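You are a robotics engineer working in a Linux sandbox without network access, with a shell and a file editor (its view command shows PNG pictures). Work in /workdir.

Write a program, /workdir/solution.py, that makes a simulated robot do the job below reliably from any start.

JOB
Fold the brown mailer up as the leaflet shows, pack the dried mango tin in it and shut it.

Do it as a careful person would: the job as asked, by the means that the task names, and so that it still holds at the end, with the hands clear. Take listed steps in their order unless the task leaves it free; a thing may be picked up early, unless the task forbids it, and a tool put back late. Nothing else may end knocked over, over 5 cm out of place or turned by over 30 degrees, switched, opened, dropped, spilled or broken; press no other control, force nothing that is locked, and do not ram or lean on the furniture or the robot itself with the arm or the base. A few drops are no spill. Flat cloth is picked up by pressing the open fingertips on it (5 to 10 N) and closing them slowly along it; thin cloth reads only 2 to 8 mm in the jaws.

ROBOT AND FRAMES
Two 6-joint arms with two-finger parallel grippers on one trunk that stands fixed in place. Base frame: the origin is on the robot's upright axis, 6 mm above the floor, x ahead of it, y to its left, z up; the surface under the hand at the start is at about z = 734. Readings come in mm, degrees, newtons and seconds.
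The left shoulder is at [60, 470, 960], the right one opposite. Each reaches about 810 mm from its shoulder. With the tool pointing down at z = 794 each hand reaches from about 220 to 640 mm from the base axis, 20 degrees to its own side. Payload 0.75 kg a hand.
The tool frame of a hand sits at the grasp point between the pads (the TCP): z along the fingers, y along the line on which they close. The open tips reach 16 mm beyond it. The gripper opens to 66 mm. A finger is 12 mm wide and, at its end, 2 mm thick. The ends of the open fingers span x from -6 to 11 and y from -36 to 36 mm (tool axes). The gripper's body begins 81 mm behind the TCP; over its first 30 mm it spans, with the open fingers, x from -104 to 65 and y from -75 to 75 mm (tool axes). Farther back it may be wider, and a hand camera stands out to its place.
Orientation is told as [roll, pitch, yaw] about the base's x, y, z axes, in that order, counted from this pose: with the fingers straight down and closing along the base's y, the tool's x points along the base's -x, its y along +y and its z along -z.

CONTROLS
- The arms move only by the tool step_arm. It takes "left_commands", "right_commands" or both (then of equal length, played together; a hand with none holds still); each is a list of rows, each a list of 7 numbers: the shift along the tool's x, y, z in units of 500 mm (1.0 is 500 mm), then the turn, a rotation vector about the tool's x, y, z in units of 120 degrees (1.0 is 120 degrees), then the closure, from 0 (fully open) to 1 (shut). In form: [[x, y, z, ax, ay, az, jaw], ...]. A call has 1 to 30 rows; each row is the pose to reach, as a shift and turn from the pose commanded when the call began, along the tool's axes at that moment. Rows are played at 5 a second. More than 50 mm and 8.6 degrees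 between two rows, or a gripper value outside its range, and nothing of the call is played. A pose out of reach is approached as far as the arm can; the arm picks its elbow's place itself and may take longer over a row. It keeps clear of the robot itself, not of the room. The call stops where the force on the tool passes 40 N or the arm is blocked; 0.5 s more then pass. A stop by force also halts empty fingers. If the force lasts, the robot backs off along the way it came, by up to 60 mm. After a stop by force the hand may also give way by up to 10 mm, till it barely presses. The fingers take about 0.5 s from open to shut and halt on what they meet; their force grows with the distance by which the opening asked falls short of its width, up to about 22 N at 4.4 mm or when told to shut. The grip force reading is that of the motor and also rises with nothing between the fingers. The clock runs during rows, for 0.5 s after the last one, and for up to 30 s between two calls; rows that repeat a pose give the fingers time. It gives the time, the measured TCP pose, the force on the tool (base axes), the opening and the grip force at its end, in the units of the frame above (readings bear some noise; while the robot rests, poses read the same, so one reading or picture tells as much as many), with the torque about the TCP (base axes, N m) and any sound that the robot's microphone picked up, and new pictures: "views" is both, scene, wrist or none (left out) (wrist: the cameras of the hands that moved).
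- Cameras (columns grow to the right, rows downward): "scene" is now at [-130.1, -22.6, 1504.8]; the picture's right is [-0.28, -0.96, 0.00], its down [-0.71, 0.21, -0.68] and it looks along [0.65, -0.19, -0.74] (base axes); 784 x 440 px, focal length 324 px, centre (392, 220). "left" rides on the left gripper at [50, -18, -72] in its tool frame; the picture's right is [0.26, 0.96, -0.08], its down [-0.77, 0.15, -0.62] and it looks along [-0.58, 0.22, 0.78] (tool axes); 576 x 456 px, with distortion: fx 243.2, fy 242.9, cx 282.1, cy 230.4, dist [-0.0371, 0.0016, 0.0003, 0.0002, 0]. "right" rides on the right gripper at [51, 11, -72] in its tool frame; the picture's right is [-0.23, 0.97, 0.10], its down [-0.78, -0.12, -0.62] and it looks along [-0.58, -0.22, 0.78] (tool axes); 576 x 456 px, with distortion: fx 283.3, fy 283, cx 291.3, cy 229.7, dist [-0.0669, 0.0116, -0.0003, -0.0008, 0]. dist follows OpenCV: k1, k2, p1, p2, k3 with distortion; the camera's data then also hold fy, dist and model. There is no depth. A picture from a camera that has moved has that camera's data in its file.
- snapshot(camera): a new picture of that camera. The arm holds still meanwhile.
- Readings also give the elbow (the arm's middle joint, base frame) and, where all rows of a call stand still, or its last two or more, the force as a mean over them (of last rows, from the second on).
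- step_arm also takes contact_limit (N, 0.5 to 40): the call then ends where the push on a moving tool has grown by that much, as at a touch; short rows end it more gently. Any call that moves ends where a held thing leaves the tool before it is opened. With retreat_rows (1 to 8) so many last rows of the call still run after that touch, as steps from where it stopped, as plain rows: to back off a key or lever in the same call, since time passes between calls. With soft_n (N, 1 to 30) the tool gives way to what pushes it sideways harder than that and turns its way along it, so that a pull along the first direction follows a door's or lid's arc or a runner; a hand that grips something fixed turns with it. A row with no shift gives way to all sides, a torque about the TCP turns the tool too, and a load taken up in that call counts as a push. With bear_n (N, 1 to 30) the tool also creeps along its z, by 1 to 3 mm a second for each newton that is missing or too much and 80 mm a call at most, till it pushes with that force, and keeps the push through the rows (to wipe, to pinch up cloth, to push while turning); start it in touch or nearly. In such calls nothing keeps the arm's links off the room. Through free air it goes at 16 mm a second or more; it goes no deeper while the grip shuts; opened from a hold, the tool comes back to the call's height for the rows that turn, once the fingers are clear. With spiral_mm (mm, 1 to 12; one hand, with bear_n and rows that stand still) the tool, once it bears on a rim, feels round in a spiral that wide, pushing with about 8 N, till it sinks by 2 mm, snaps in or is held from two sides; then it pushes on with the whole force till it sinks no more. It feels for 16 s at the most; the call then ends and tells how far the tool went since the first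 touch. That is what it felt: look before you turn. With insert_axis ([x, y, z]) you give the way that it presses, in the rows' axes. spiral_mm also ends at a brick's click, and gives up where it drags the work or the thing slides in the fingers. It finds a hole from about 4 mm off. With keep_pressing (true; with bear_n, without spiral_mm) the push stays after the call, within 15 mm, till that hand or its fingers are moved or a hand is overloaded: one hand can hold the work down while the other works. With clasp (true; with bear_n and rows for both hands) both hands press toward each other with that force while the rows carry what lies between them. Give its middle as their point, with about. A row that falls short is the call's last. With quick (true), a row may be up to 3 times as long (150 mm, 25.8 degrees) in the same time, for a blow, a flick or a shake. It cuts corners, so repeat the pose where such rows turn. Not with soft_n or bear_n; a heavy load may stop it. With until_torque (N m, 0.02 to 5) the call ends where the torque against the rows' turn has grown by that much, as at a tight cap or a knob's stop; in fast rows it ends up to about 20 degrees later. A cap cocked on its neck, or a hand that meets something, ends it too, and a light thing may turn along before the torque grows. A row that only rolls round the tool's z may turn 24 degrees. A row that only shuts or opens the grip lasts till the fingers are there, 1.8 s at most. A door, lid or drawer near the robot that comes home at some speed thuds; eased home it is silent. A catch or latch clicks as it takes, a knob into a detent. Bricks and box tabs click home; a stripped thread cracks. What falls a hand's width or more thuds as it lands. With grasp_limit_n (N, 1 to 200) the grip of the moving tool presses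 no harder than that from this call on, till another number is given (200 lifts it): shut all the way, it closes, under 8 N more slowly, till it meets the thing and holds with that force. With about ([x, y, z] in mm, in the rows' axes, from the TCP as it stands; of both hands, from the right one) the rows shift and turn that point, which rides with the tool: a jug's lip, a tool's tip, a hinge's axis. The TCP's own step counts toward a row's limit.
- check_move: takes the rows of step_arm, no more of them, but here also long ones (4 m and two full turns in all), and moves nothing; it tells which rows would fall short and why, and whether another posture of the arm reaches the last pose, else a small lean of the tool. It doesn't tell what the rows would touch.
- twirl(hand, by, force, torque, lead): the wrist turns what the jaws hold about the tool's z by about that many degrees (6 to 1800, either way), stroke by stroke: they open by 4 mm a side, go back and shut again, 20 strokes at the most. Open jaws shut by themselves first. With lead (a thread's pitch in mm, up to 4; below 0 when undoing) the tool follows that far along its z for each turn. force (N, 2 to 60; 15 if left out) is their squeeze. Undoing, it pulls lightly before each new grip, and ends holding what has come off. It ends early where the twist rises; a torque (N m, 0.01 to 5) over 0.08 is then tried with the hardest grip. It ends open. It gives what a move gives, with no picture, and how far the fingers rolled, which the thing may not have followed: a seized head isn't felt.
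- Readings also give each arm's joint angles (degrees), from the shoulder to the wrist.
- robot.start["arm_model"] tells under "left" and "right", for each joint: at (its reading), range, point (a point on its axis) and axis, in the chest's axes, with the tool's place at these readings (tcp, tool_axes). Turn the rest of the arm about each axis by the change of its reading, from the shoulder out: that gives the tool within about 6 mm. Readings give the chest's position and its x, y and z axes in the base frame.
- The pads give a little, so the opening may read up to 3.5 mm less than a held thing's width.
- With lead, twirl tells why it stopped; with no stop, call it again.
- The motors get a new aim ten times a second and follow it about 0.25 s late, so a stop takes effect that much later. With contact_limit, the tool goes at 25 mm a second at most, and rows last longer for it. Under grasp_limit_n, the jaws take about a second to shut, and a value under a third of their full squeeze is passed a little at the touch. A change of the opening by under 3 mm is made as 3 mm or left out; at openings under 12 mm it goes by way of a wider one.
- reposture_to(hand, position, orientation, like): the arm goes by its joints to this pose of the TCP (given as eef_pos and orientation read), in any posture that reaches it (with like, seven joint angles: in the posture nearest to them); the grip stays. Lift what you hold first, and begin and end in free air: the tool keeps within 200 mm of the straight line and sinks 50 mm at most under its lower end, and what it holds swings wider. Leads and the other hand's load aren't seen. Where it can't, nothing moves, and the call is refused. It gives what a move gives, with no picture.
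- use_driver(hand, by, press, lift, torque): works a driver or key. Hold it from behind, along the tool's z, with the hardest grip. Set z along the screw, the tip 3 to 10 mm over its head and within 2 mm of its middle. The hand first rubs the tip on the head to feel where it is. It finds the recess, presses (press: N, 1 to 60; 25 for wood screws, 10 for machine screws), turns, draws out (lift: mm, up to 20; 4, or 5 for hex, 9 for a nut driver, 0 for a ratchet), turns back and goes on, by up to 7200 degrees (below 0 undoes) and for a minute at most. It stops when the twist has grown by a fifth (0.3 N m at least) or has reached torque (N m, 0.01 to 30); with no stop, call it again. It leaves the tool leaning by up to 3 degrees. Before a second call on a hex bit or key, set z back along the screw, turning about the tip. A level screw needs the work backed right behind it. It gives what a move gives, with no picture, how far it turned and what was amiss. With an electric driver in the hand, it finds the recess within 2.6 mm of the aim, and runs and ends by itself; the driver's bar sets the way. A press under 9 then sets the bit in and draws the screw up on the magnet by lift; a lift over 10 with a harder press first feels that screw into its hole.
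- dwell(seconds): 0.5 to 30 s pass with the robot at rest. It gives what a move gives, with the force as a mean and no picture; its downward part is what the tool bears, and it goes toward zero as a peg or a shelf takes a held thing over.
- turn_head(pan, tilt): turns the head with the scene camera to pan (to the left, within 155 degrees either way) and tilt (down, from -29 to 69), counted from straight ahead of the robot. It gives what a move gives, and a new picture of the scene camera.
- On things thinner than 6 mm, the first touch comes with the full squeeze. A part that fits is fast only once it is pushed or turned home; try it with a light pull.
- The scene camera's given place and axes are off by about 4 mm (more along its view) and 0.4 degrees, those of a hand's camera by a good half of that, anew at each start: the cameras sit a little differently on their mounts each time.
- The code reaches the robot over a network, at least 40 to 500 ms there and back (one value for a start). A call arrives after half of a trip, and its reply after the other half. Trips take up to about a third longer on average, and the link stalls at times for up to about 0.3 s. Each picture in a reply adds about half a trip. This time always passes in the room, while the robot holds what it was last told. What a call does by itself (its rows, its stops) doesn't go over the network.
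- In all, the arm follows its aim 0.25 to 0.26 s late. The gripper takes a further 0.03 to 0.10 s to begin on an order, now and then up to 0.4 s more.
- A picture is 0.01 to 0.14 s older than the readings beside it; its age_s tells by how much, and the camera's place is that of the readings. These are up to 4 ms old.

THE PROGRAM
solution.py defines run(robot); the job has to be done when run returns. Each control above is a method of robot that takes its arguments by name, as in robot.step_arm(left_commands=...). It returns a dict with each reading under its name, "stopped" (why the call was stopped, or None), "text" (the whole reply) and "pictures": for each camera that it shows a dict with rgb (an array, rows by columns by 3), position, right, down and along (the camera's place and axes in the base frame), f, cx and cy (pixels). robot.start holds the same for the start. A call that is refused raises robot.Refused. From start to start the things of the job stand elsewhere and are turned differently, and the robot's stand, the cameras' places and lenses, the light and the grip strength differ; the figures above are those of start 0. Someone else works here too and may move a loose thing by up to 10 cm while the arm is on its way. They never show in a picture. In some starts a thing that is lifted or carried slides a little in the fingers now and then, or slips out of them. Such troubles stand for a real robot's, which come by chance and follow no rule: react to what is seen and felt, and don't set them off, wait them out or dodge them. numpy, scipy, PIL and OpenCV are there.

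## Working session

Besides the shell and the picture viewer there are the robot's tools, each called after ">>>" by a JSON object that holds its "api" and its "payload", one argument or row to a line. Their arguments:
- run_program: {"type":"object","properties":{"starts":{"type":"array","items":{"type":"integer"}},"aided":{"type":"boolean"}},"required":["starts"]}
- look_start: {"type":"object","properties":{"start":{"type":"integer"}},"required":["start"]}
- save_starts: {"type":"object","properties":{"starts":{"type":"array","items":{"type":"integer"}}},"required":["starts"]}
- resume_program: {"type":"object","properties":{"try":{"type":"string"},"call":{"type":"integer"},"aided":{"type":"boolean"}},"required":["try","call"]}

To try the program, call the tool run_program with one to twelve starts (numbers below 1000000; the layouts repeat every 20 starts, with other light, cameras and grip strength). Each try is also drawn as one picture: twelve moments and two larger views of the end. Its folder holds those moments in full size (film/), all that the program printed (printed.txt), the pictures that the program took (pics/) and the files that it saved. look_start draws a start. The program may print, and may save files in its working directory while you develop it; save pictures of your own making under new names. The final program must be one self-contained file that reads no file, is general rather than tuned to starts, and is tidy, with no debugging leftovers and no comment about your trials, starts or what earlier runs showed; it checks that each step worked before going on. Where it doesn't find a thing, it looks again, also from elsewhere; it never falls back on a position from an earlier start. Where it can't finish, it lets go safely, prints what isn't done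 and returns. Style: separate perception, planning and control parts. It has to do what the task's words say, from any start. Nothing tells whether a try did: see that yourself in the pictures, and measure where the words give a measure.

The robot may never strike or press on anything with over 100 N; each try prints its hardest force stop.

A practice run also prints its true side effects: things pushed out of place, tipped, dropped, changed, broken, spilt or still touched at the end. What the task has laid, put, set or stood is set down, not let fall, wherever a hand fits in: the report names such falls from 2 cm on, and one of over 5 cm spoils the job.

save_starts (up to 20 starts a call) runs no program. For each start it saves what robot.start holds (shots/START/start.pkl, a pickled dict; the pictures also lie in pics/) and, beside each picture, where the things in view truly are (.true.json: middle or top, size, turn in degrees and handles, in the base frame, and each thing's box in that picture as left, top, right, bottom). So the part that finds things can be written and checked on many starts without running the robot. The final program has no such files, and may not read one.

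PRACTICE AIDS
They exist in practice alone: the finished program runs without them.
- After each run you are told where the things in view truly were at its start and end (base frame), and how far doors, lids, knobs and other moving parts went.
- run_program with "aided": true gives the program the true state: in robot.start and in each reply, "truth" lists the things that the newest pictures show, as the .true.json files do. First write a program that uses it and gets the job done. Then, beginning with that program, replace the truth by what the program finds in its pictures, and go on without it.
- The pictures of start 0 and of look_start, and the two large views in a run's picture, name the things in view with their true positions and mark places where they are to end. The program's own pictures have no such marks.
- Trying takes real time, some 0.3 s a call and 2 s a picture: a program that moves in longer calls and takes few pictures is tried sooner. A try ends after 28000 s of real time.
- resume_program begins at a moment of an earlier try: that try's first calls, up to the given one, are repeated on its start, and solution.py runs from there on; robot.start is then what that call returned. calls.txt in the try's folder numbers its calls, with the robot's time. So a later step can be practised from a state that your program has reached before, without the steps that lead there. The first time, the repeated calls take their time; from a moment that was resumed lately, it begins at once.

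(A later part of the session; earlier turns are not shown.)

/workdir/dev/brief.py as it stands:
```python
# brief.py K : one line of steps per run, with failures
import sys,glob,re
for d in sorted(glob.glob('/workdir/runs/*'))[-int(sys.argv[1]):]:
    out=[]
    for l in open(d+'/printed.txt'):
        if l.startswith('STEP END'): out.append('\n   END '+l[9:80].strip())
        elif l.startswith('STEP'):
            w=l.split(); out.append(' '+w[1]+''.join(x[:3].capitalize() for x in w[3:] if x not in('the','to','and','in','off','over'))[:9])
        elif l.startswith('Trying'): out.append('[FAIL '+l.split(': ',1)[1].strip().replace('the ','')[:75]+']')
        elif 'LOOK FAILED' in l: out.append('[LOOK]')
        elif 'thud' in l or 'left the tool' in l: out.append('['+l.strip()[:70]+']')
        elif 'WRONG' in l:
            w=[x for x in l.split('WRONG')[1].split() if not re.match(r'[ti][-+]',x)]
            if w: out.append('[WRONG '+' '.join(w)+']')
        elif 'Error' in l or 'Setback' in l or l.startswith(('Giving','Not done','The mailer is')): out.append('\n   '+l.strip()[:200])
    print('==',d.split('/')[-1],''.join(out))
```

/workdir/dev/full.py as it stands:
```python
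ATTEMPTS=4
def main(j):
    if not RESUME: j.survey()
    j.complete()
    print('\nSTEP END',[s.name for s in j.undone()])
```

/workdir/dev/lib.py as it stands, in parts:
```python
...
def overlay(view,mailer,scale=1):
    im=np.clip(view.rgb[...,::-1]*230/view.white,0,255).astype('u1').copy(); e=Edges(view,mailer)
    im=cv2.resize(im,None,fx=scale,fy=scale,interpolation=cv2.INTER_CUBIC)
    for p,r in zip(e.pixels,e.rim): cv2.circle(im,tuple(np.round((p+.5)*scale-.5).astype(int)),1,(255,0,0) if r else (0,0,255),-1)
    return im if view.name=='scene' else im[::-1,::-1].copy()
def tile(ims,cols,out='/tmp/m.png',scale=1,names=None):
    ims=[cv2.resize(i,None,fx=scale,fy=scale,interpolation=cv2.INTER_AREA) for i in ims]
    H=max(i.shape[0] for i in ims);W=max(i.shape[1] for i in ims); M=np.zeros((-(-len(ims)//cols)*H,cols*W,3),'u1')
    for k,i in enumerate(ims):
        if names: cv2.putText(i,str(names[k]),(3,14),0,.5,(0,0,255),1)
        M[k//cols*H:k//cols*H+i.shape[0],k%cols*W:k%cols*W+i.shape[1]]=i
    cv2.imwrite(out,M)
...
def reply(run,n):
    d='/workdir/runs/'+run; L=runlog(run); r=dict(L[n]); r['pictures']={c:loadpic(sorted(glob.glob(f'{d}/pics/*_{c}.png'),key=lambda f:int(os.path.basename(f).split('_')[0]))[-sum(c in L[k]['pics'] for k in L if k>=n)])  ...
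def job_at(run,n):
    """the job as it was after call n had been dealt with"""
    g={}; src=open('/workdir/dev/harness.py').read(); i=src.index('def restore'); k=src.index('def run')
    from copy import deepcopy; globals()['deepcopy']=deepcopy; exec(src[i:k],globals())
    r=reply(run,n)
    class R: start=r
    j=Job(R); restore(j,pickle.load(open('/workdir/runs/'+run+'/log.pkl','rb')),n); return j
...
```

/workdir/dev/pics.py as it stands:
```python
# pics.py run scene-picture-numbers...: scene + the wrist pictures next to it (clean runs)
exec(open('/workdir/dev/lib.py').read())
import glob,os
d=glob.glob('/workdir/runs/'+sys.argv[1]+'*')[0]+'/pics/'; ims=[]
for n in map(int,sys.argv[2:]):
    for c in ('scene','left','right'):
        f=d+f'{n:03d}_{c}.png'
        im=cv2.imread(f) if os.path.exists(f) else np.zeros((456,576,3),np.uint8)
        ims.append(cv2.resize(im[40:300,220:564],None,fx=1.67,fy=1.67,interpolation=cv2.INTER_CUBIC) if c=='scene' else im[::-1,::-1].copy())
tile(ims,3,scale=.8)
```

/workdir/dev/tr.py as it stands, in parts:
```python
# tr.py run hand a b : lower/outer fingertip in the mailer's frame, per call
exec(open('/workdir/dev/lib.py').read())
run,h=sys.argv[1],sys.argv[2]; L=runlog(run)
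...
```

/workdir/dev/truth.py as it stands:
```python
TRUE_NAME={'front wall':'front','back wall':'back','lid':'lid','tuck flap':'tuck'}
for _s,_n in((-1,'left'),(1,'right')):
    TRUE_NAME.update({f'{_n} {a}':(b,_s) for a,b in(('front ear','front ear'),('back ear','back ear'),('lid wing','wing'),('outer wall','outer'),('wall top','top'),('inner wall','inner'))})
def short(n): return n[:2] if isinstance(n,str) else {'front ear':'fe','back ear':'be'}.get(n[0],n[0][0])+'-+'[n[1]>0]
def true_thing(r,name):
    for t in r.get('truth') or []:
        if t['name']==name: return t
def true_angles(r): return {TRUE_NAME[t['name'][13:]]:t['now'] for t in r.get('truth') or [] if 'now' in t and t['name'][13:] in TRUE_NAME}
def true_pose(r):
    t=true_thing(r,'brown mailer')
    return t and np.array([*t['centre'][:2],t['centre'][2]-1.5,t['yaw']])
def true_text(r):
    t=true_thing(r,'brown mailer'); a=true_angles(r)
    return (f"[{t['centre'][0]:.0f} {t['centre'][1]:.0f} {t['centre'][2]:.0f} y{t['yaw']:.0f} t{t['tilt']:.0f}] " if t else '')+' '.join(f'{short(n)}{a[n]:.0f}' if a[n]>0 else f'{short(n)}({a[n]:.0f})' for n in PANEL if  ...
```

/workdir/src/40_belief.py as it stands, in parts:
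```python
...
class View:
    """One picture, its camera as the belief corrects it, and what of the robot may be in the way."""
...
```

>>> {"api": "run_program", "payload": {
  "starts": [124,126,128],
  "aided": true
}}

```text
start 124: the program ran to its end; ended at 1089 s after 327 calls; force stops 0; side effects: none; picture: runs/114_start124/film.png
truly, at the start (base frame, mm): brown mailer middle [394.0, -13.0, 751.0], turned -46.0 degrees; dried mango tin middle [306.0, -250.0, 767.0], turned 32.0 degrees; brown mailer inside top [396.0, -11.0, 753.0], turned -46.0 degrees; brown mailer right front ear middle [414.0, -151.0, 751.0], turned to -0.0 degrees (shut 90.0, open 0.0); brown mailer right inner wall middle [517.0, -140.0, 751.0], turned to 0.0 degrees (shut 90.0, open 0.0); brown mailer right wall top middle [497.0, -119.0, 751.0], turned to 0.0 degrees (shut 90.0, open 0.0); brown mailer right outer wall middle [476.0, -97.0, 751.0], turned to -0.0 degrees (shut 90.0, open 0.0); brown mailer front wall middle [334.0, -71.0, 751.0], turned to 0.0 degrees (shut 90.0, open 0.0); brown mailer left outer wall middle [311.0, 71.0, 751.0], turned to -0.0 degrees (shut 90.0, open 0.0); brown mailer left wall top middle [291.0, 92.0, 751.0], turned to 0.0 degrees (shut 90.0, open 0.0); brown mailer left front ear middle [257.0, 10.0, 751.0], turned to -0.0 degrees (shut 90.0, open 0.0); brown mailer left inner wall middle [270.0, 113.0, 751.0], turned to 0.0 degrees (shut 90.0, open 0.0); brown mailer left back ear middle [374.0, 124.0, 751.0], turned to 0.0 degrees (shut 90.0, open 0.0); brown mailer right back ear middle [530.0, -36.0, 751.0], turned to 0.0 degrees (shut 90.0, open 0.0); brown mailer back wall middle [453.0, 45.0, 751.0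], turned to -0.0 degrees (shut 90.0, open 0.0); brown mailer left lid wing middle [443.0, 173.0, 751.0], turned to 0.0 degrees (shut 90.0, open 0.0)
truly, at the end (base frame, mm): brown mailer middle [360.0, -16.0, 751.0], turned -91.0 degrees; dried mango tin middle [331.0, -183.0, 767.0], turned 90.0 degrees; brown mailer inside top [364.0, -16.0, 753.0], turned -91.0 degrees; brown mailer right lid wing middle [417.0, -99.0, 863.0], turned to 81.8 degrees (shut 90.0, open 0.0); brown mailer left lid wing middle [419.0, 66.0, 863.0], turned to 80.7 degrees (shut 90.0, open 0.0); brown mailer right wall top middle [359.0, -104.0, 804.0], turned to 92.7 degrees (shut 90.0, open 0.0); brown mailer left wall top middle [361.0, 72.0, 804.0], turned to 91.2 degrees (shut 90.0, open 0.0); brown mailer right outer wall middle [359.0, -107.0, 778.0], turned to 89.5 degrees (shut 90.0, open 0.0); brown mailer right front ear middle [327.0, -103.0, 776.0], turned to 89.5 degrees (shut 90.0, open 0.0); brown mailer right inner wall middle [359.0, -100.0, 778.0], turned to 86.5 degrees (shut 90.0, open 0.0); brown mailer left outer wall middle [361.0, 75.0, 778.0], turned to 89.5 degrees (shut 90.0, open 0.0); brown mailer right back ear middle [391.0, -104.0, 777.0], turned to 89.5 degrees (shut 90.0, open 0.0); brown mailer left front ear middle [329.0, 72.0, 776.0], turned to 89.5 degrees (shut 90.0, open 0.0); brown mailer left inner wall middle [361.0, 68.0, 778.0], turned to 88.0 degrees (shut 90.0, open 0.0); brown mailer left back ear middle [393.0, 71.0, 777.0], turned to 89.5 degrees (shut 90.0, open 0.0); brown mailer tuck flap middle [441.0, -17.0, 926.0], turned to 55.6 degrees (shut 90.0, open 0.0)
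truly, parts that move: brown mailer right front ear turns from 90 (shut) to 0 (open) degrees: -0 at the start, -30.8 to 170.7 on the way, 89.5 at the end; brown mailer right inner wall turns from 90 (shut) to 0 (open) degrees: 0 at the start, 0 to 108.6 on the way, 86.5 at the end; brown mailer right wall top turns from 90 (shut) to 0 (open) degrees: 0 at the start, 0 to 94.1 on the way, 92.7 at the end; brown mailer right outer wall turns from 90 (shut) to 0 (open) degrees: -0 at the start, -0 to 90.5 on the way, 89.5 at the end; brown mailer front wall turns from 90 (shut) to 0 (open) degrees: 0 at the start, 0 to 149.9 on the way, 90.5 at the end; brown mailer left outer wall turns from 90 (shut) to 0 (open) degrees: -0 at the start, -0 to 90.5 on the way, 89.5 at the end; brown mailer left wall top turns from 90 (shut) to 0 (open) degrees: 0 at the start, 0 to 94.2 on the way, 91.2 at the end; brown mailer left front ear turns from 90 (shut) to 0 (open) degrees: -0 at the start, -30.8 to 172 on the way, 89.5 at the end

start 126: the program ran to its end; ended at 850 s after 258 calls; force stops 0; side effects: none; picture: runs/114_start126/film.png
truly, at the start (base frame, mm): brown mailer middle [338.0, 115.0, 740.0], turned -112.0 degrees; dried mango tin middle [489.0, -259.0, 755.0], turned 120.0 degrees; brown mailer inside top [341.0, 113.0, 741.0], turned -112.0 degrees; brown mailer front wall middle [261.0, 145.0, 740.0], turned to 0.0 degrees (shut 90.0, open 0.0); brown mailer back wall middle [415.0, 84.0, 740.0], turned to -0.0 degrees (shut 90.0, open 0.0); brown mailer left outer wall middle [381.0, 224.0, 740.0], turned to -0.0 degrees (shut 90.0, open 0.0); brown mailer left front ear middle [303.0, 249.0, 740.0], turned to -0.0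 degrees (shut 90.0, open 0.0); brown mailer right outer wall middle [294.0, 6.0, 740.0], turned to -0.0 degrees (shut 90.0, open 0.0); brown mailer right back ear middle [372.0, -20.0, 740.0], turned to 0.0 degrees (shut 90.0, open 0.0); brown mailer left wall top middle [392.0, 252.0, 740.0], turned to 0.0 degrees (shut 90.0, open 0.0); brown mailer left back ear middle [455.0, 189.0, 740.0], turned to 0.0 degrees (shut 90.0, open 0.0); brown mailer right lid wing middle [455.0, -38.0, 740.0], turned to 0.0 degrees (shut 90.0, open 0.0); brown mailer right front ear middle [220.0, 40.0, 740.0], turned to -0.0 degrees (shut 90.0, open 0.0); brown mailer right inner wall middle [273.0, -50.0, 740.0], turned to 0.0 degrees (shut 90.0, open 0.0); brown mailer right wall top middle [284.0, -22.0, 740.0], turned to 0.0 degrees (shut 90.0, open 0.0); brown mailer left inner wall middle [402.0, 279.0, 740.0], turned to 0.0 degrees (shut 90.0, open 0.0)
truly, at the end (base frame, mm): brown mailer middle [388.0, -3.0, 740.0], turned -90.0 degrees; dried mango tin middle [558.0, -355.0, 755.0], turned 142.0 degrees; brown mailer inside top [392.0, -3.0, 741.0], turned -90.0 degrees; brown mailer right lid wing middle [434.0, -83.0, 851.0], turned to 89.4 degrees (shut 90.0, open 0.0); brown mailer left lid wing middle [434.0, 77.0, 851.0], turned to 88.6 degrees (shut 90.0, open 0.0); brown mailer right wall top middle [388.0, -91.0, 792.0], turned to 92.7 degrees (shut 90.0, open 0.0); brown mailer left wall top middle [388.0, 84.0, 793.0], turned to 91.5 degrees (shut 90.0, open 0.0); brown mailer right outer wall middle [388.0, -94.0, 766.0], turned to 89.5 degrees (shut 90.0, open 0.0); brown mailer left outer wall middle [388.0, 88.0, 766.0], turned to 89.5 degrees (shut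 90.0, open 0.0); brown mailer right front ear middle [356.0, -91.0, 765.0], turned to 89.5 degrees (shut 90.0, open 0.0); brown mailer left front ear middle [356.0, 84.0, 765.0], turned to 89.5 degrees (shut 90.0, open 0.0); brown mailer right inner wall middle [388.0, -87.0, 766.0], turned to 86.5 degrees (shut 90.0, open 0.0); brown mailer left inner wall middle [388.0, 80.0, 766.0], turned to 87.7 degrees (shut 90.0, open 0.0); brown mailer right back ear middle [420.0, -91.0, 765.0], turned to 89.5 degrees (shut 90.0, open 0.0); brown mailer left back ear middle [420.0, 84.0, 765.0], turned to 89.5 degrees (shut 90.0, open 0.0); brown mailer tuck flap middle [442.0, -3.0, 915.0], turned to 60.2 degrees (shut 90.0, open 0.0)
truly, parts that move: brown mailer front wall turns from 90 (shut) to 0 (open) degrees: 0 at the start, 0 to 149.5 on the way, 89.6 at the end; brown mailer back wall turns from 90 (shut) to 0 (open) degrees: -0 at the start, -0.5 to 144 on the way, 89.3 at the end; brown mailer left outer wall turns from 90 (shut) to 0 (open) degrees: -0 at the start, -0 to 90.5 on the way, 89.5 at the end; brown mailer left front ear turns from 90 (shut) to 0 (open) degrees: -0 at the start, -29 to 172 on the way, 89.5 at the end; brown mailer right outer wall turns from 90 (shut) to 0 (open) degrees: -0 at the start, -0 to 90.5 on the way, 89.5 at the end; brown mailer right back ear turns from 90 (shut) to 0 (open) degrees: 0 at the start, -16.2 to 166.8 on the way, 89.5 at the end; brown mailer left wall top turns from 90 (shut) to 0 (open) degrees: 0 at the start, 0 to 94.1 on the way, 91.5 at the end; brown mailer left back ear turns from 90 (shut) to 0 (open) degrees: 0 at the start, -16.2 to 169.1 on the way, 89.5 at the end

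start 128: the program ran to its end; ended at 132 s after 49 calls; force stops 0; side effects: none; picture: runs/114_start128/film.png
truly, at the start (base frame, mm): brown mailer middle [464.0, 144.0, 733.0], turned -26.0 degrees; dried mango tin middle [390.0, -71.0, 748.0], turned 117.0 degrees; brown mailer inside top [465.0, 147.0, 734.0], turned -26.0 degrees; brown mailer left wall top middle [331.0, 207.0, 733.0], turned to -0.0 degrees (shut 90.0, open 0.0); brown mailer left inner wall middle [304.0, 220.0, 733.0], turned to -0.0 degrees (shut 90.0, open 0.0); brown mailer left outer wall middle [358.0, 194.0, 733.0], turned to -0.0 degrees (shut 90.0, open 0.0); brown mailer front wall middle [428.0, 69.0, 733.0], turned to 0.0 degrees (shut 90.0, open 0.0); brown mailer left back ear middle [398.0, 266.0, 733.0], turned to 0.0 degrees (shut 90.0, open 0.0); brown mailer left front ear middle [327.0, 118.0, 733.0], turned to -0.0 degrees (shut 90.0, open 0.0); brown mailer right front ear middle [530.0, 22.0, 733.0], turned to -0.0 degrees (shut 90.0, open 0.0); brown mailer left lid wing middle [446.0, 336.0, 733.0], turned to 0.0 degrees (shut 90.0, open 0.0); brown mailer back wall middle [499.0, 219.0, 733.0], turned to -0.0 degrees (shut 90.0, open 0.0); brown mailer lid middle [534.0, 292.0, 733.0], turned to -0.0 degrees (shut 90.0, open 0.0); leaflet middle [681.0, -124.0, 864.0], turned -138.0 degrees; brown mailer right outer wall middle [570.0, 93.0, 733.0], turned to -0.0 degrees (shut 90.0, open 0.0); brown mailer right wall top middle [597.0, 80.0, 733.0], turned to 0.0 degrees (shut 90.0, open 0.0)
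truly, at the end (base frame, mm): brown mailer middle [392.0, 80.0, 733.0], turned 173.0 degrees; dried mango tin middle [442.0, -369.0, 748.0], turned 50.0 degrees; brown mailer inside top [391.0, 76.0, 734.0], turned 173.0 degrees; brown mailer tuck flap middle [363.0, -160.0, 733.0], turned to 0.1 degrees (shut 90.0, open 0.0); brown mailer right front ear middle [290.0, 175.0, 733.0], turned to 0.0 degrees (shut 90.0, open 0.0); brown mailer front wall middle [402.0, 162.0, 733.0], turned to 0.1 degrees (shut 90.0, open 0.0); brown mailer lid middle [372.0, -83.0, 733.0], turned to 0.0 degrees (shut 90.0, open 0.0); brown mailer right outer wall middle [275.0, 94.0, 733.0], turned to 0.0 degrees (shut 90.0, open 0.0); brown mailer right lid wing middle [274.0, -72.0, 733.0], turned to 0.0 degrees (shut 90.0, open 0.0); brown mailer right wall top middle [246.0, 98.0, 733.0], turned to 0.1 degrees (shut 90.0, open 0.0); brown mailer left lid wing middle [470.0, -96.0, 733.0], turned to 0.1 degrees (shut 90.0, open 0.0); brown mailer right inner wall middle [216.0, 101.0, 733.0], turned to 0.0 degrees (shut 90.0, open 0.0); brown mailer left front ear middle [513.0, 148.0, 733.0], turned to -0.0 degrees (shut 90.0, open 0.0); brown mailer back wall middle [382.0, -2.0, 733.0], turned to -0.0 degrees (shut 90.0, open 0.0); brown mailer right back ear middle [271.0, 12.0, 733.0], turned to 0.0 degrees (shut 90.0, open 0.0); brown mailer left outer wall middle [509.0, 66.0, 733.0], turned to 0.0 degrees (shut 90.0, open 0.0)
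truly, parts that move: brown mailer left wall top turns from 90 (shut) to 0 (open) degrees: -0 at the start, -0 to 0.2 on the way, 0.2 at the end; brown mailer left inner wall turns from 90 (shut) to 0 (open) degrees: -0 at the start, -0 to -0 on the way, 0 at the end; brown mailer left outer wall turns from 90 (shut) to 0 (open) degrees: -0 at the start, -0 to -0 on the way, 0 at the end; brown mailer front wall turns from 90 (shut) to 0 (open) degrees: 0 at the start, -0.1 to 0.1 on the way, 0.1 at the end; brown mailer left back ear turns from 90 (shut) to 0 (open) degrees: 0 at the start, 0 to 0.1 on the way, 0.1 at the end; brown mailer left front ear turns from 90 (shut) to 0 (open) degrees: -0 at the start, -0 to 0.1 on the way, -0 at the end; brown mailer right front ear turns from 90 (shut) to 0 (open) degrees: -0 at the start, -0 to -0 on the way, 0 at the end; brown mailer left lid wing turns from 90 (shut) to 0 (open) degrees: 0 at the start, 0 to 0.1 on the way, 0.1 at the end
```

```bash
cd /workdir && sed -i 's/^ATTEMPTS=4/ATTEMPTS=8/' dev/full.py; python3 dev/brief.py 3; grep -A40 "make room to pack\|STEP.*pack" runs/114_start124/printed.txt | cut -c1-110 | head -50; grep -A12 "STEP.* pack" runs/114_start126/printed.txt | cut -c1-100 | head -30
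```

```text
== 114_start124  #3PutTinAsi #15LayBlaStr #23LayBlaStr #31GetLidTab #50CreTuc #59RaiFroBac #78TurTraFac #85FolRigFro #96FolRigBac #107FolLefFro #118FolLefBac #129GetLefSid #141RolLefSid #156PreLefSid #162GetRigSid #174RolRigSid #189PreRigSid #195FolLefWin #209FolRigWin #209MakRooFol #230PacTin[FAIL tin does not go down into tray.] #246FinTin #249PacTin #249MakRooPac[FAIL tin does not go down into tray.] #272FinTin #275PacTin #275MakRooPac[FAIL tin does not go down into tray.] #298FinTin #301PacTin #301MakRooPac[FAIL tin does not go down into tray.] #324FinTin
   END ['pack the tin', 'shut the lid']
== 114_start126  #3PutTinAsi #18LayBlaStr #28LayBlaStr #36GetLidTab #47CreTuc #56RaiFroBac #75TurTraFac #82FolRigFro #93FolRigBac #104FolLefFro #115FolLefBac #115MakRooFol #133GetLefSid #145RolLefSid #160PreLefSid #166GetRigSid #178RolRigSid #194PreRigSid #200FolLefWin #214FolRigWin #228PacTin #228MakRooPac[FAIL tin has been moved.] #240PacTin[FAIL move was out of reach.] #246PacTin[FAIL move was out of reach.] #252PacTin[FAIL move was out of reach.]
   END ['pack the tin', 'shut the lid']
== 114_start128  #3PutTinAsi #17LayBlaStr #25LayBlaStr #33LayBlaStr #41LayBlaStr
   END ['lay the blank straight', 'get the lid off the table', 'crease the tuc
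STEP #230 822s pack the tin
#238 848s look q0.63 [386 -4 750 y-90] fr90 ba90 li(-23) tu58 fe-90 be-90 w-82 o-90 t-90 i-90 fe+90 be+90 w+83
Trying to pack the tin: the tin does not go down into the tray.
#246 874s look q0.84 [372 -21 750 y-91] fr90 ba90 li(-22) tu57 fe-90 be-90 w-83 o-90 t-90 i-90 fe+90 be+90 w+8
  => [371 -17 751 y-91 t0] tu56 fe-90 be-90 w-81 o-90 t-91 i-88 fe+90 be+90 w+82 o+90 t+93 i+86 
STEP #246 874s find the tin
#249 881s look q0.85 [372 -21 750 y-91] fr90 ba90 li(-21) tu57 fe-90 be-90 w-83 o-90 t-90 i-90 fe+90 be+90 w+8
  => [371 -17 751 y-91 t0] tu56 fe-90 be-90 w-81 o-90 t-91 i-88 fe+90 be+90 w+82 o+90 t+93 i+86 
STEP #249 881s pack the tin
STEP #249 881s make room to pack the tin
#251 886s look q0.82 [372 -21 750 y-91] fr90 ba90 li(-21) tu57 fe-90 be-90 w-83 o-90 t-90 i-90 fe+90 be+90 w+8
#256 899s look q0.87 [386 -2 750 y-90] fr90 ba90 li(-21) tu57 fe-90 be-90 w-82 o-90 t-90 i-90 fe+90 be+90 w+83
  => [385 2 751 y-90 t0] tu56 fe-90 be-90 w-81 o-90 t-91 i-88 fe+90 be+90 w+82 o+90 t+93 i+86 
#264 919s look q0.65 [385 -2 750 y-90] fr90 ba90 li(-21) tu57 fe-90 be-90 w-82 o-90 t-90 i-90 fe+90 be+90 w+83
Trying to pack the tin: the tin does not go down into the tray.
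#272 943s look q0.86 [370 -20 750 y-91] fr90 ba90 li(-22) tu57 fe-90 be-90 w-83 o-90 t-90 i-90 fe+90 be+90 w+8
  => [369 -16 751 y-91 t0] tu56 fe-90 be-90 w-81 o-90 t-91 i-88 fe+90 be+90 w+82 o+90 t+93 i+86 
STEP #272 943s find the tin
#275 950s look q0.89 [370 -20 750 y-91] fr90 ba90 li(-21) tu57 fe-90 be-90 w-83 o-90 t-90 i-90 fe+90 be+90 w+8
  => [369 -16 751 y-91 t0] tu56 fe-90 be-90 w-81 o-90 t-91 i-88 fe+90 be+90 w+82 o+90 t+93 i+86 
STEP #275 950s pack the tin
STEP #275 950s make room to pack the tin
#277 955s look q0.83 [370 -20 750 y-91] fr90 ba90 li(-21) tu57 fe-90 be-90 w-83 o-90 t-90 i-90 fe+90 be+90 w+8
#282 968s look q0.86 [386 -3 750 y-90] fr90 ba90 li(-21) tu58 fe-90 be-90 w-82 o-90 t-90 i-90 fe+90 be+90 w+83
  => [384 1 751 y-90 t0] tu56 fe-90 be-90 w-81 o-90 t-91 i-88 fe+90 be+90 w+82 o+90 t+93 i+86 
#290 988s look q0.65 [383 -3 751 y-91] fr90 ba90 li(-21) tu58 fe-90 be-90 w-82 o-90 t-90 i-90 fe+90 be+90 w+83
Trying to pack the tin: the tin does not go down into the tray.
#298 1012s look q0.87 [364 -20 751 y-91] fr90 ba90 li(-21) tu57 fe-90 be-90 w-83 o-90 t-90 i-90 fe+90 be+90 w+
  => [363 -16 751 y-90 t0] tu56 fe-90 be-90 w-81 o-90 t-91 i-88 fe+90 be+90 w+82 o+90 t+93 i+86 
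STEP #298 1012s find the tin
#301 1018s look q0.87 [364 -20 751 y-91] fr90 ba90 li(-21) tu57 fe-90 be-90 w-83 o-90 t-90 i-90 fe+90 be+90 w+
  => [363 -16 751 y-90 t0] tu56 fe-90 be-90 w-81 o-90 t-91 i-88 fe+90 be+90 w+82 o+90 t+93 i+86 
STEP #301 1018s pack the tin
STEP #301 1018s make room to pack the tin
#303 1023s look q0.83 [364 -20 751 y-91] fr90 ba90 li(-21) tu57 fe-90 be-90 w-83 o-90 t-90 i-90 fe+90 be+90 w+
#308 1036s look q0.87 [385 -3 751 y-90] fr90 ba90 li(-21) tu57 fe-90 be-90 w-82 o-90 t-90 i-90 fe+90 be+90 w+8
  => [384 1 751 y-90 t0] tu56 fe-90 be-90 w-81 o-90 t-91 i-88 fe+90 be+90 w+82 o+90 t+93 i+86 
#316 1056s look q0.56 [380 -3 751 y-91] fr90 ba90 li(-21) tu57 fe-90 be-90 w-82 o-90 t-90 i-90 fe+90 be+90 w+8
Trying to pack the tin: the tin does not go down into the tray.
#324 1082s look q0.88 [360 -20 751 y-91] fr90 ba90 li(-21) tu56 fe-90 be-90 w-83 o-90 t-90 i-90 fe+90 be+90 w+
  => [360 -16 751 y-91 t0] tu56 fe-90 be-90 w-81 o-90 t-91 i-88 fe+90 be+90 w+82 o+90 t+93 i+86 
STEP #324 1082s find the tin
#327 1088s look q0.89 [361 -20 751 y-91] fr90 ba90 li(-21) tu57 fe-90 be-90 w-83 o-90 t-90 i-90 fe+90 be+90 w+
  => [360 -16 751 y-91 t0] tu56 fe-90 be-90 w-81 o-90 t-91 i-88 fe+90 be+90 w+82 o+90 t+93 i+86 

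STEP END ['pack the tin', 'shut the lid']
                                                                                                              
STEP #228 758s pack the tin
STEP #228 758s make room to pack the tin
#230 770s look q0.74 [339 -13 738 y-79] fr90 ba90 li(-10) tu61 fe-90 be-90 w-88 o-90 t-90 i-90 fe+90
#235 784s look q0.75 [387 -2 738 y-90] fr90 ba90 li(-9) tu62 fe-90 be-90 w-87 o-90 t-90 i-90 fe+90 b
  => [388 -3 740 y-90 t0] tu60 fe-90 be-90 w-89 o-90 t-92 i-88 fe+90 be+90 w+89 o+90 t+93 i+86 
Trying to pack the tin: the tin has been moved.
#240 802s look q0.74 [386 -2 738 y-90] fr90 ba90 li(-9) tu62 fe-90 be-90 w-87 o-90 t-90 i-90 fe+90 b
  => [388 -3 740 y-90 t0] tu60 fe-90 be-90 w-89 o-90 t-92 i-88 fe+90 be+90 w+89 o+90 t+93 i+86 
STEP #240 802s pack the tin
   ! 242 left hand out of reach, approached as far as the arm can: row 16 (row 16: the arm would mee
Trying to pack the tin: the move was out of reach.
#246 817s look q0.72 [387 -2 738 y-90] fr90 ba90 li(-9) tu61 fe-90 be-90 w-88 o-90 t-90 i-90 fe+90 b
  => [388 -3 740 y-90 t0] tu60 fe-90 be-90 w-89 o-90 t-92 i-88 fe+90 be+90 w+89 o+90 t+93 i+86 
STEP #246 817s pack the tin
   ! 248 left hand out of reach, approached as far as the arm can: row 16 (row 16: the arm would mee
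Trying to pack the tin: the move was out of reach.
#252 834s look q0.73 [387 -2 738 y-90] fr90 ba90 li(-9) tu62 fe-90 be-90 w-87 o-90 t-90 i-90 fe+90 b
  => [388 -3 740 y-90 t0] li(-7) tu60 fe-90 be-90 w-89 o-90 t-92 i-88 fe+90 be+90 w+89 o+90 t+93 i+8
STEP #252 834s pack the tin
   ! 254 left hand out of reach, approached as far as the arm can: row 16 (row 16: the arm would mee
Trying to pack the tin: the move was out of reach.
#258 849s look q0.74 [387 -2 738 y-90] fr90 ba90 li(-9) tu62 fe-90 be-90 w-88 o-90 t-90 i-90 fe+90 b
  => [388 -3 740 y-90 t0] tu60 fe-90 be-90 w-89 o-90 t-92 i-88 fe+90 be+90 w+89 o+90 t+93 i+86 

STEP END ['pack the tin', 'shut the lid']
                                                                                                    
```

View /tmp/m.png

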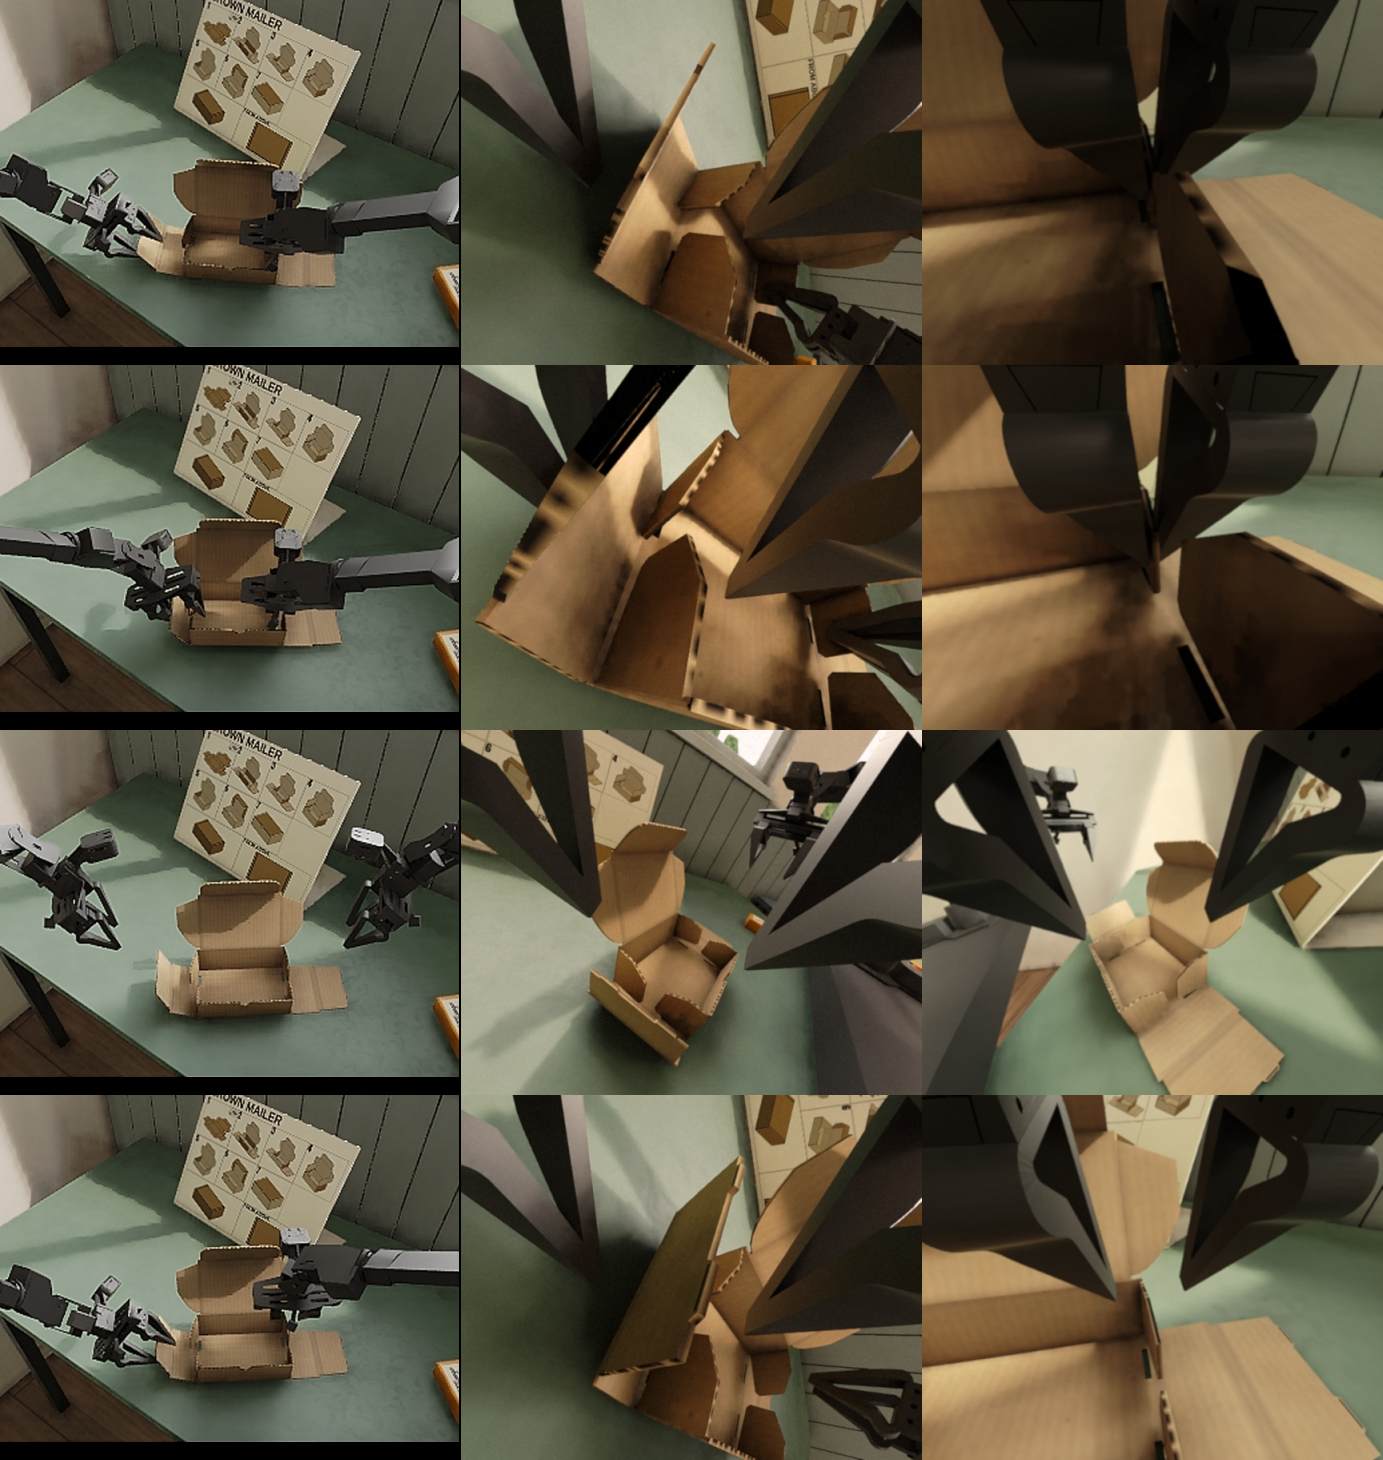

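```bash
cd /workdir && cat dev/tr.py; python3 dev/tr.py 114_start124 right 231 245; cat > dev/over.py <<'E'
# over.py run calls...: pictures with the belief (after the look) drawn in
exec(open('/workdir/dev/lib.py').read())
run=sys.argv[1]; ims=[]
for n in map(int,sys.argv[2:]):
    j=job_at(run,n); r=reply(run,n)
    for c in ('scene','left','right'):
        v=View(c,r,j.belief)
        ims.append(overlay(v,j.mailer,2)[160:616,496:1072].copy() if c=='scene' else overlay(v,j.mailer))
tile(ims,3,scale=.8)
E
python3 dev/over.py 114_start124 238 264
```

```text
# tr.py run hand a b : lower/outer fingertip in the mailer's frame, per call
exec(open('/workdir/dev/lib.py').read())
run,h=sys.argv[1],sys.argv[2]; L=runlog(run)
for n in range(int(sys.argv[3]),int(sys.argv[4])+1):
    r=L[n]; B=Belief(); B.x=r['state'][0]['x']; m=B.mailer; p,R=B.true_pose(h,read_joints(r,h)); d=r['state'][1][h]; pa,Ra=B.true_pose(h,d['q'])
    print(n,len(r.get('call',(0,{}))[1].get(h+'_commands',[])),'tip',m.local(p+SIDE[h]*R[:,1]*r[h+'_width']/2).round(1),'aim',m.local(pa+SIDE[h]*Ra[:,1]*d['gap']/2).round(1),'F',(np.array(r[h+'_wrist_force'])@m.axes).round(),'q5 %.0f'%read_joints(r,h)[4],true_text(r))
231 15 tip [452.3 -79.3  73.7] aim [452.4 -82.1  70. ] F [-1.  4. -2.] q5 42 [388 0 751 y-89 t0] fr89 ba89 li(-21) tu56 fe-90 be-90 w-81 o-90 t-91 i-88 w+82 t+93 i+86
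232 1 tip [452.  -80.1  73.8] aim [452.2 -82.8  70.1] F [-1.  4. -2.] q5 42 [388 0 751 y-89 t0] fr89 ba89 li(-21) tu56 w-81 o-90 t-91 i-88 fe+90 w+82 o+90 t+93 i+86
233 1 tip [454.2 -81.9  64.5] aim [453.4 -82.6  64. ] F [-0.  1.  2.] q5 41 [388 0 751 y-89 t0] fr89 ba89 li(-21) tu56 w-81 o-90 t-91 i-88 fe+90 w+82 o+90 t+93 i+86
234 3 tip [453.8 -82.3  48. ] aim [453.4 -82.6  48. ] F [-0.  0.  2.] q5 37 [388 0 751 y-89 t0] fr89 ba89 li(-21) tu56 w-81 o-90 t-91 i-88 fe+90 w+82 o+90 t+93 i+86
235 7 tip [452.5 -82.3  10. ] aim [453.1 -82.7  10. ] F [0. 1. 3.] q5 28 [388 0 751 y-89 t0] fr89 ba89 li(-21) tu56 w-81 o-90 t-91 i-88 fe+90 w+82 o+90 t+93 i+86
236 6 tip [446.4 -82.8  10.1] aim [420.4 -87.1  10. ] F [ 1. -2.  2.] q5 28 [388 0 751 y-89 t0] fr89 ba89 li(-21) tu56 w-81 o-90 t-91 i-88 fe+90 w+82 o+90 t+93 i+86
237 28 tip [ 21.6 -14.   85.9] aim [ 20. -38.  84.] F [ 6. -4. -1.] q5 62 [388 0 751 y-89 t0] fr89 ba89 li(-21) w-81 o-90 t-91 i-88 fe+90 be+90 w+82 o+90 t+93 i+86
238 1 tip [21.  -1.2 86.1] aim [ 19.8 -25.3  84.2] F [ 7. -4. -1.] q5 62 [388 0 751 y-89 t0] fr89 ba89 li(-21) w-81 o-90 t-91 i-88 fe+90 be+90 w+82 o+90 t+93 i+86
239 17 tip [-8.8 27.8 33. ] aim [-0.  2. 13.] F [12. -9. 26.] q5 75 [397 6 751 y-91 t0] fr92 ba89 li(-21) w-81 o-90 t-91 i-88 fe+90 be+90 w+82 o+90 t+93 i+86
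240 26 tip [186.4 -11.7  24.6] aim [185. -38.  26.] F [ 4. -4. -0.] q5 47 [371 -17 751 y-91 t0] fr91 ba90 li(-20) w-81 o-90 t-91 i-88 fe+90 be+90 w+82 o+90 t+93 i+86
241 3 tip [187.3 -12.2   9.3] aim [185. -38.  10.] F [ 2. -3. 17.] q5 45 [371 -17 751 y-91 t0] fr91 ba90 li(-20) w-81 o-90 t-91 i-88 fe+90 be+90 w+82 o+90 t+93 i+86
242 6 tip [184.2  -4.6  10.4] aim [185.  -5.  10.] F [-1.  1. -4.] q5 45 [371 -17 751 y-91 t0] fr91 ba90 li(-20) w-81 o-90 t-91 i-88 fe+90 be+90 w+82 o+90 t+93 i+86
243 5 tip [185.4  -5.5  59.8] aim [185.  -5.  60.] F [-1.  1. -5.] q5 52 [371 -17 751 y-91 t0] fr91 ba90 li(-20) w-81 o-90 t-91 i-88 fe+90 be+90 w+82 o+90 t+93 i+86
244 7 tip [186.7  -4.9 125.7] aim [185.5  -5.5 124.8] F [-1.  0. -3.] q5 63 [371 -17 751 y-91 t0] fr91 li(-20) tu56 w-81 o-90 t-91 i-88 fe+90 be+90 w+82 o+90 t+93 i+86
245 8 tip [197.    5.2 175.1] aim [197.1   5.1 172.3] F [-2.  6. -0.] q5 56 [371 -17 751 y-91 t0] fr91 li(-20) tu56 w-81 o-90 t-91 i-88 fe+90 be+90 w+82 o+90 t+93 i+86
```

View /tmp/m.png

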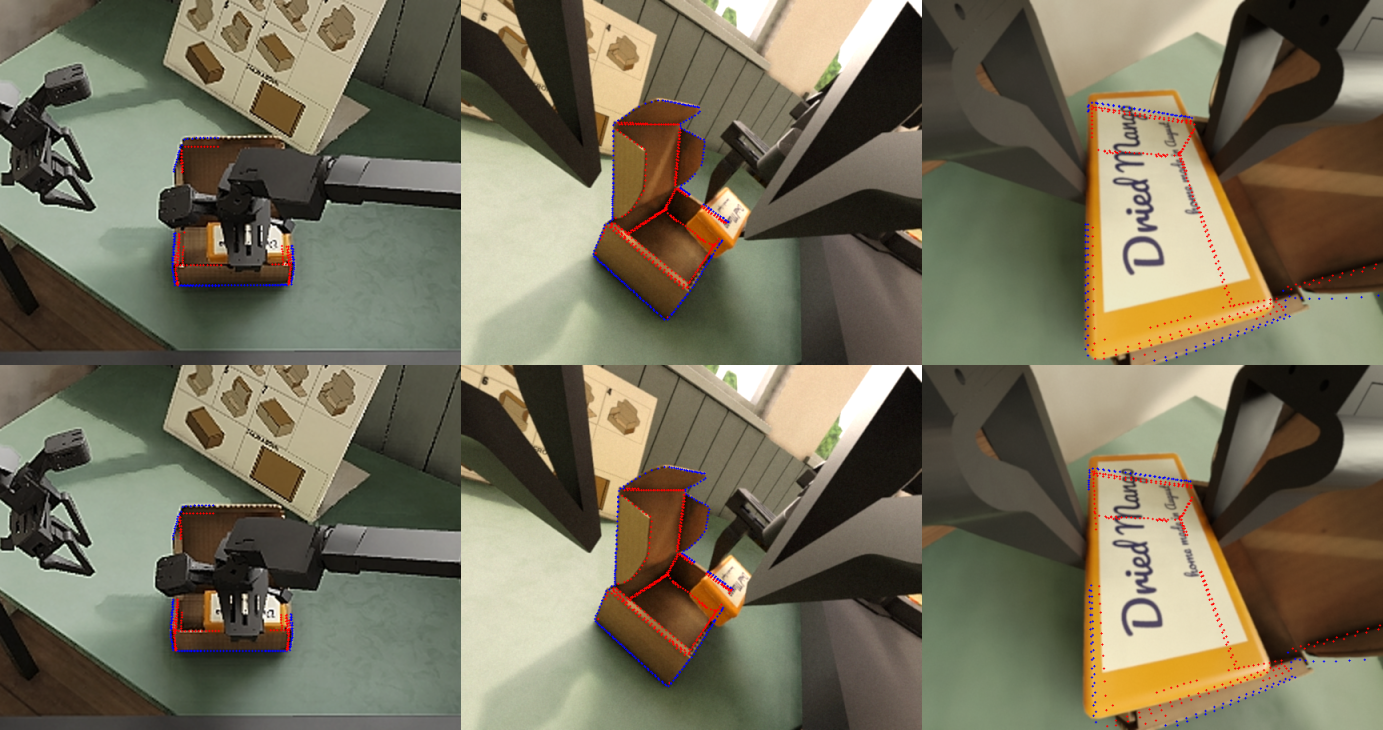

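```bash
cd /workdir && python3 dev/pics.py 112_start124 173 177 186; grep -A8 "roll the left" runs/114_start124/printed.txt | cut -c1-230
```

```text
STEP #141 500s roll the left side over
#143 511s look q0.83 [399 -1 749 y-90] fr88 ba74 li(-22) tu57 fe-91 be-87 o-20 fe+90 be+87 w+3 | [398 2 751 y-90 t0] fr88 ba73 li(-19) tu54 o-18 fe+89 be+86
#145 519s look q0.84 [402 -3 749 y-91] fr88 ba92 li(-22) tu57 fe-92 be-87 o-19 fe+90 be+87 w+3 | [400 1 751 y-91 t0] fr88 ba92 li(-19) fe-91 o-17 fe+89 be+86
#149 534s look q0.67 [385 -16 749 y-78] fr88 ba92 li(-22) tu57 fe-89 be-89 o-86 t-75 i-9 fe+90 be+88 w+3 | [383 -12 752 y-78 t1] fr88 ba90 li(-19) o-89 t-80 i-13 fe+89 be+99
   ! 151 heard: click, click
#156 558s look q0.90 [379 -19 749 y-75] fr89 ba89 li(-20) tu57 fe-85 be-89 o-90 t-87 i-88 fe+90 be+87 w+3 | [378 -15 751 y-75 t0] fr88 li(-20) tu56 o-90 t-80 i-99 fe+89 be+86
  => [378 -15 751 y-75 t0] fr88 li(-20) tu56 o-90 t-80 i-99 fe+89 be+86 WRONG i-88
STEP #156 558s press the left side home
#158 581s look q0.87 [379 -19 749 y-75] fr89 ba89 li(-20) tu57 fe-84 be-89 o-90 t-87 i-88 fe+90 be+88 w+3 | [378 -15 751 y-75 t0] fr88 ba89 li(-20) tu56 fe-90 o-90 t-80 i-99 fe+89 be+86
```

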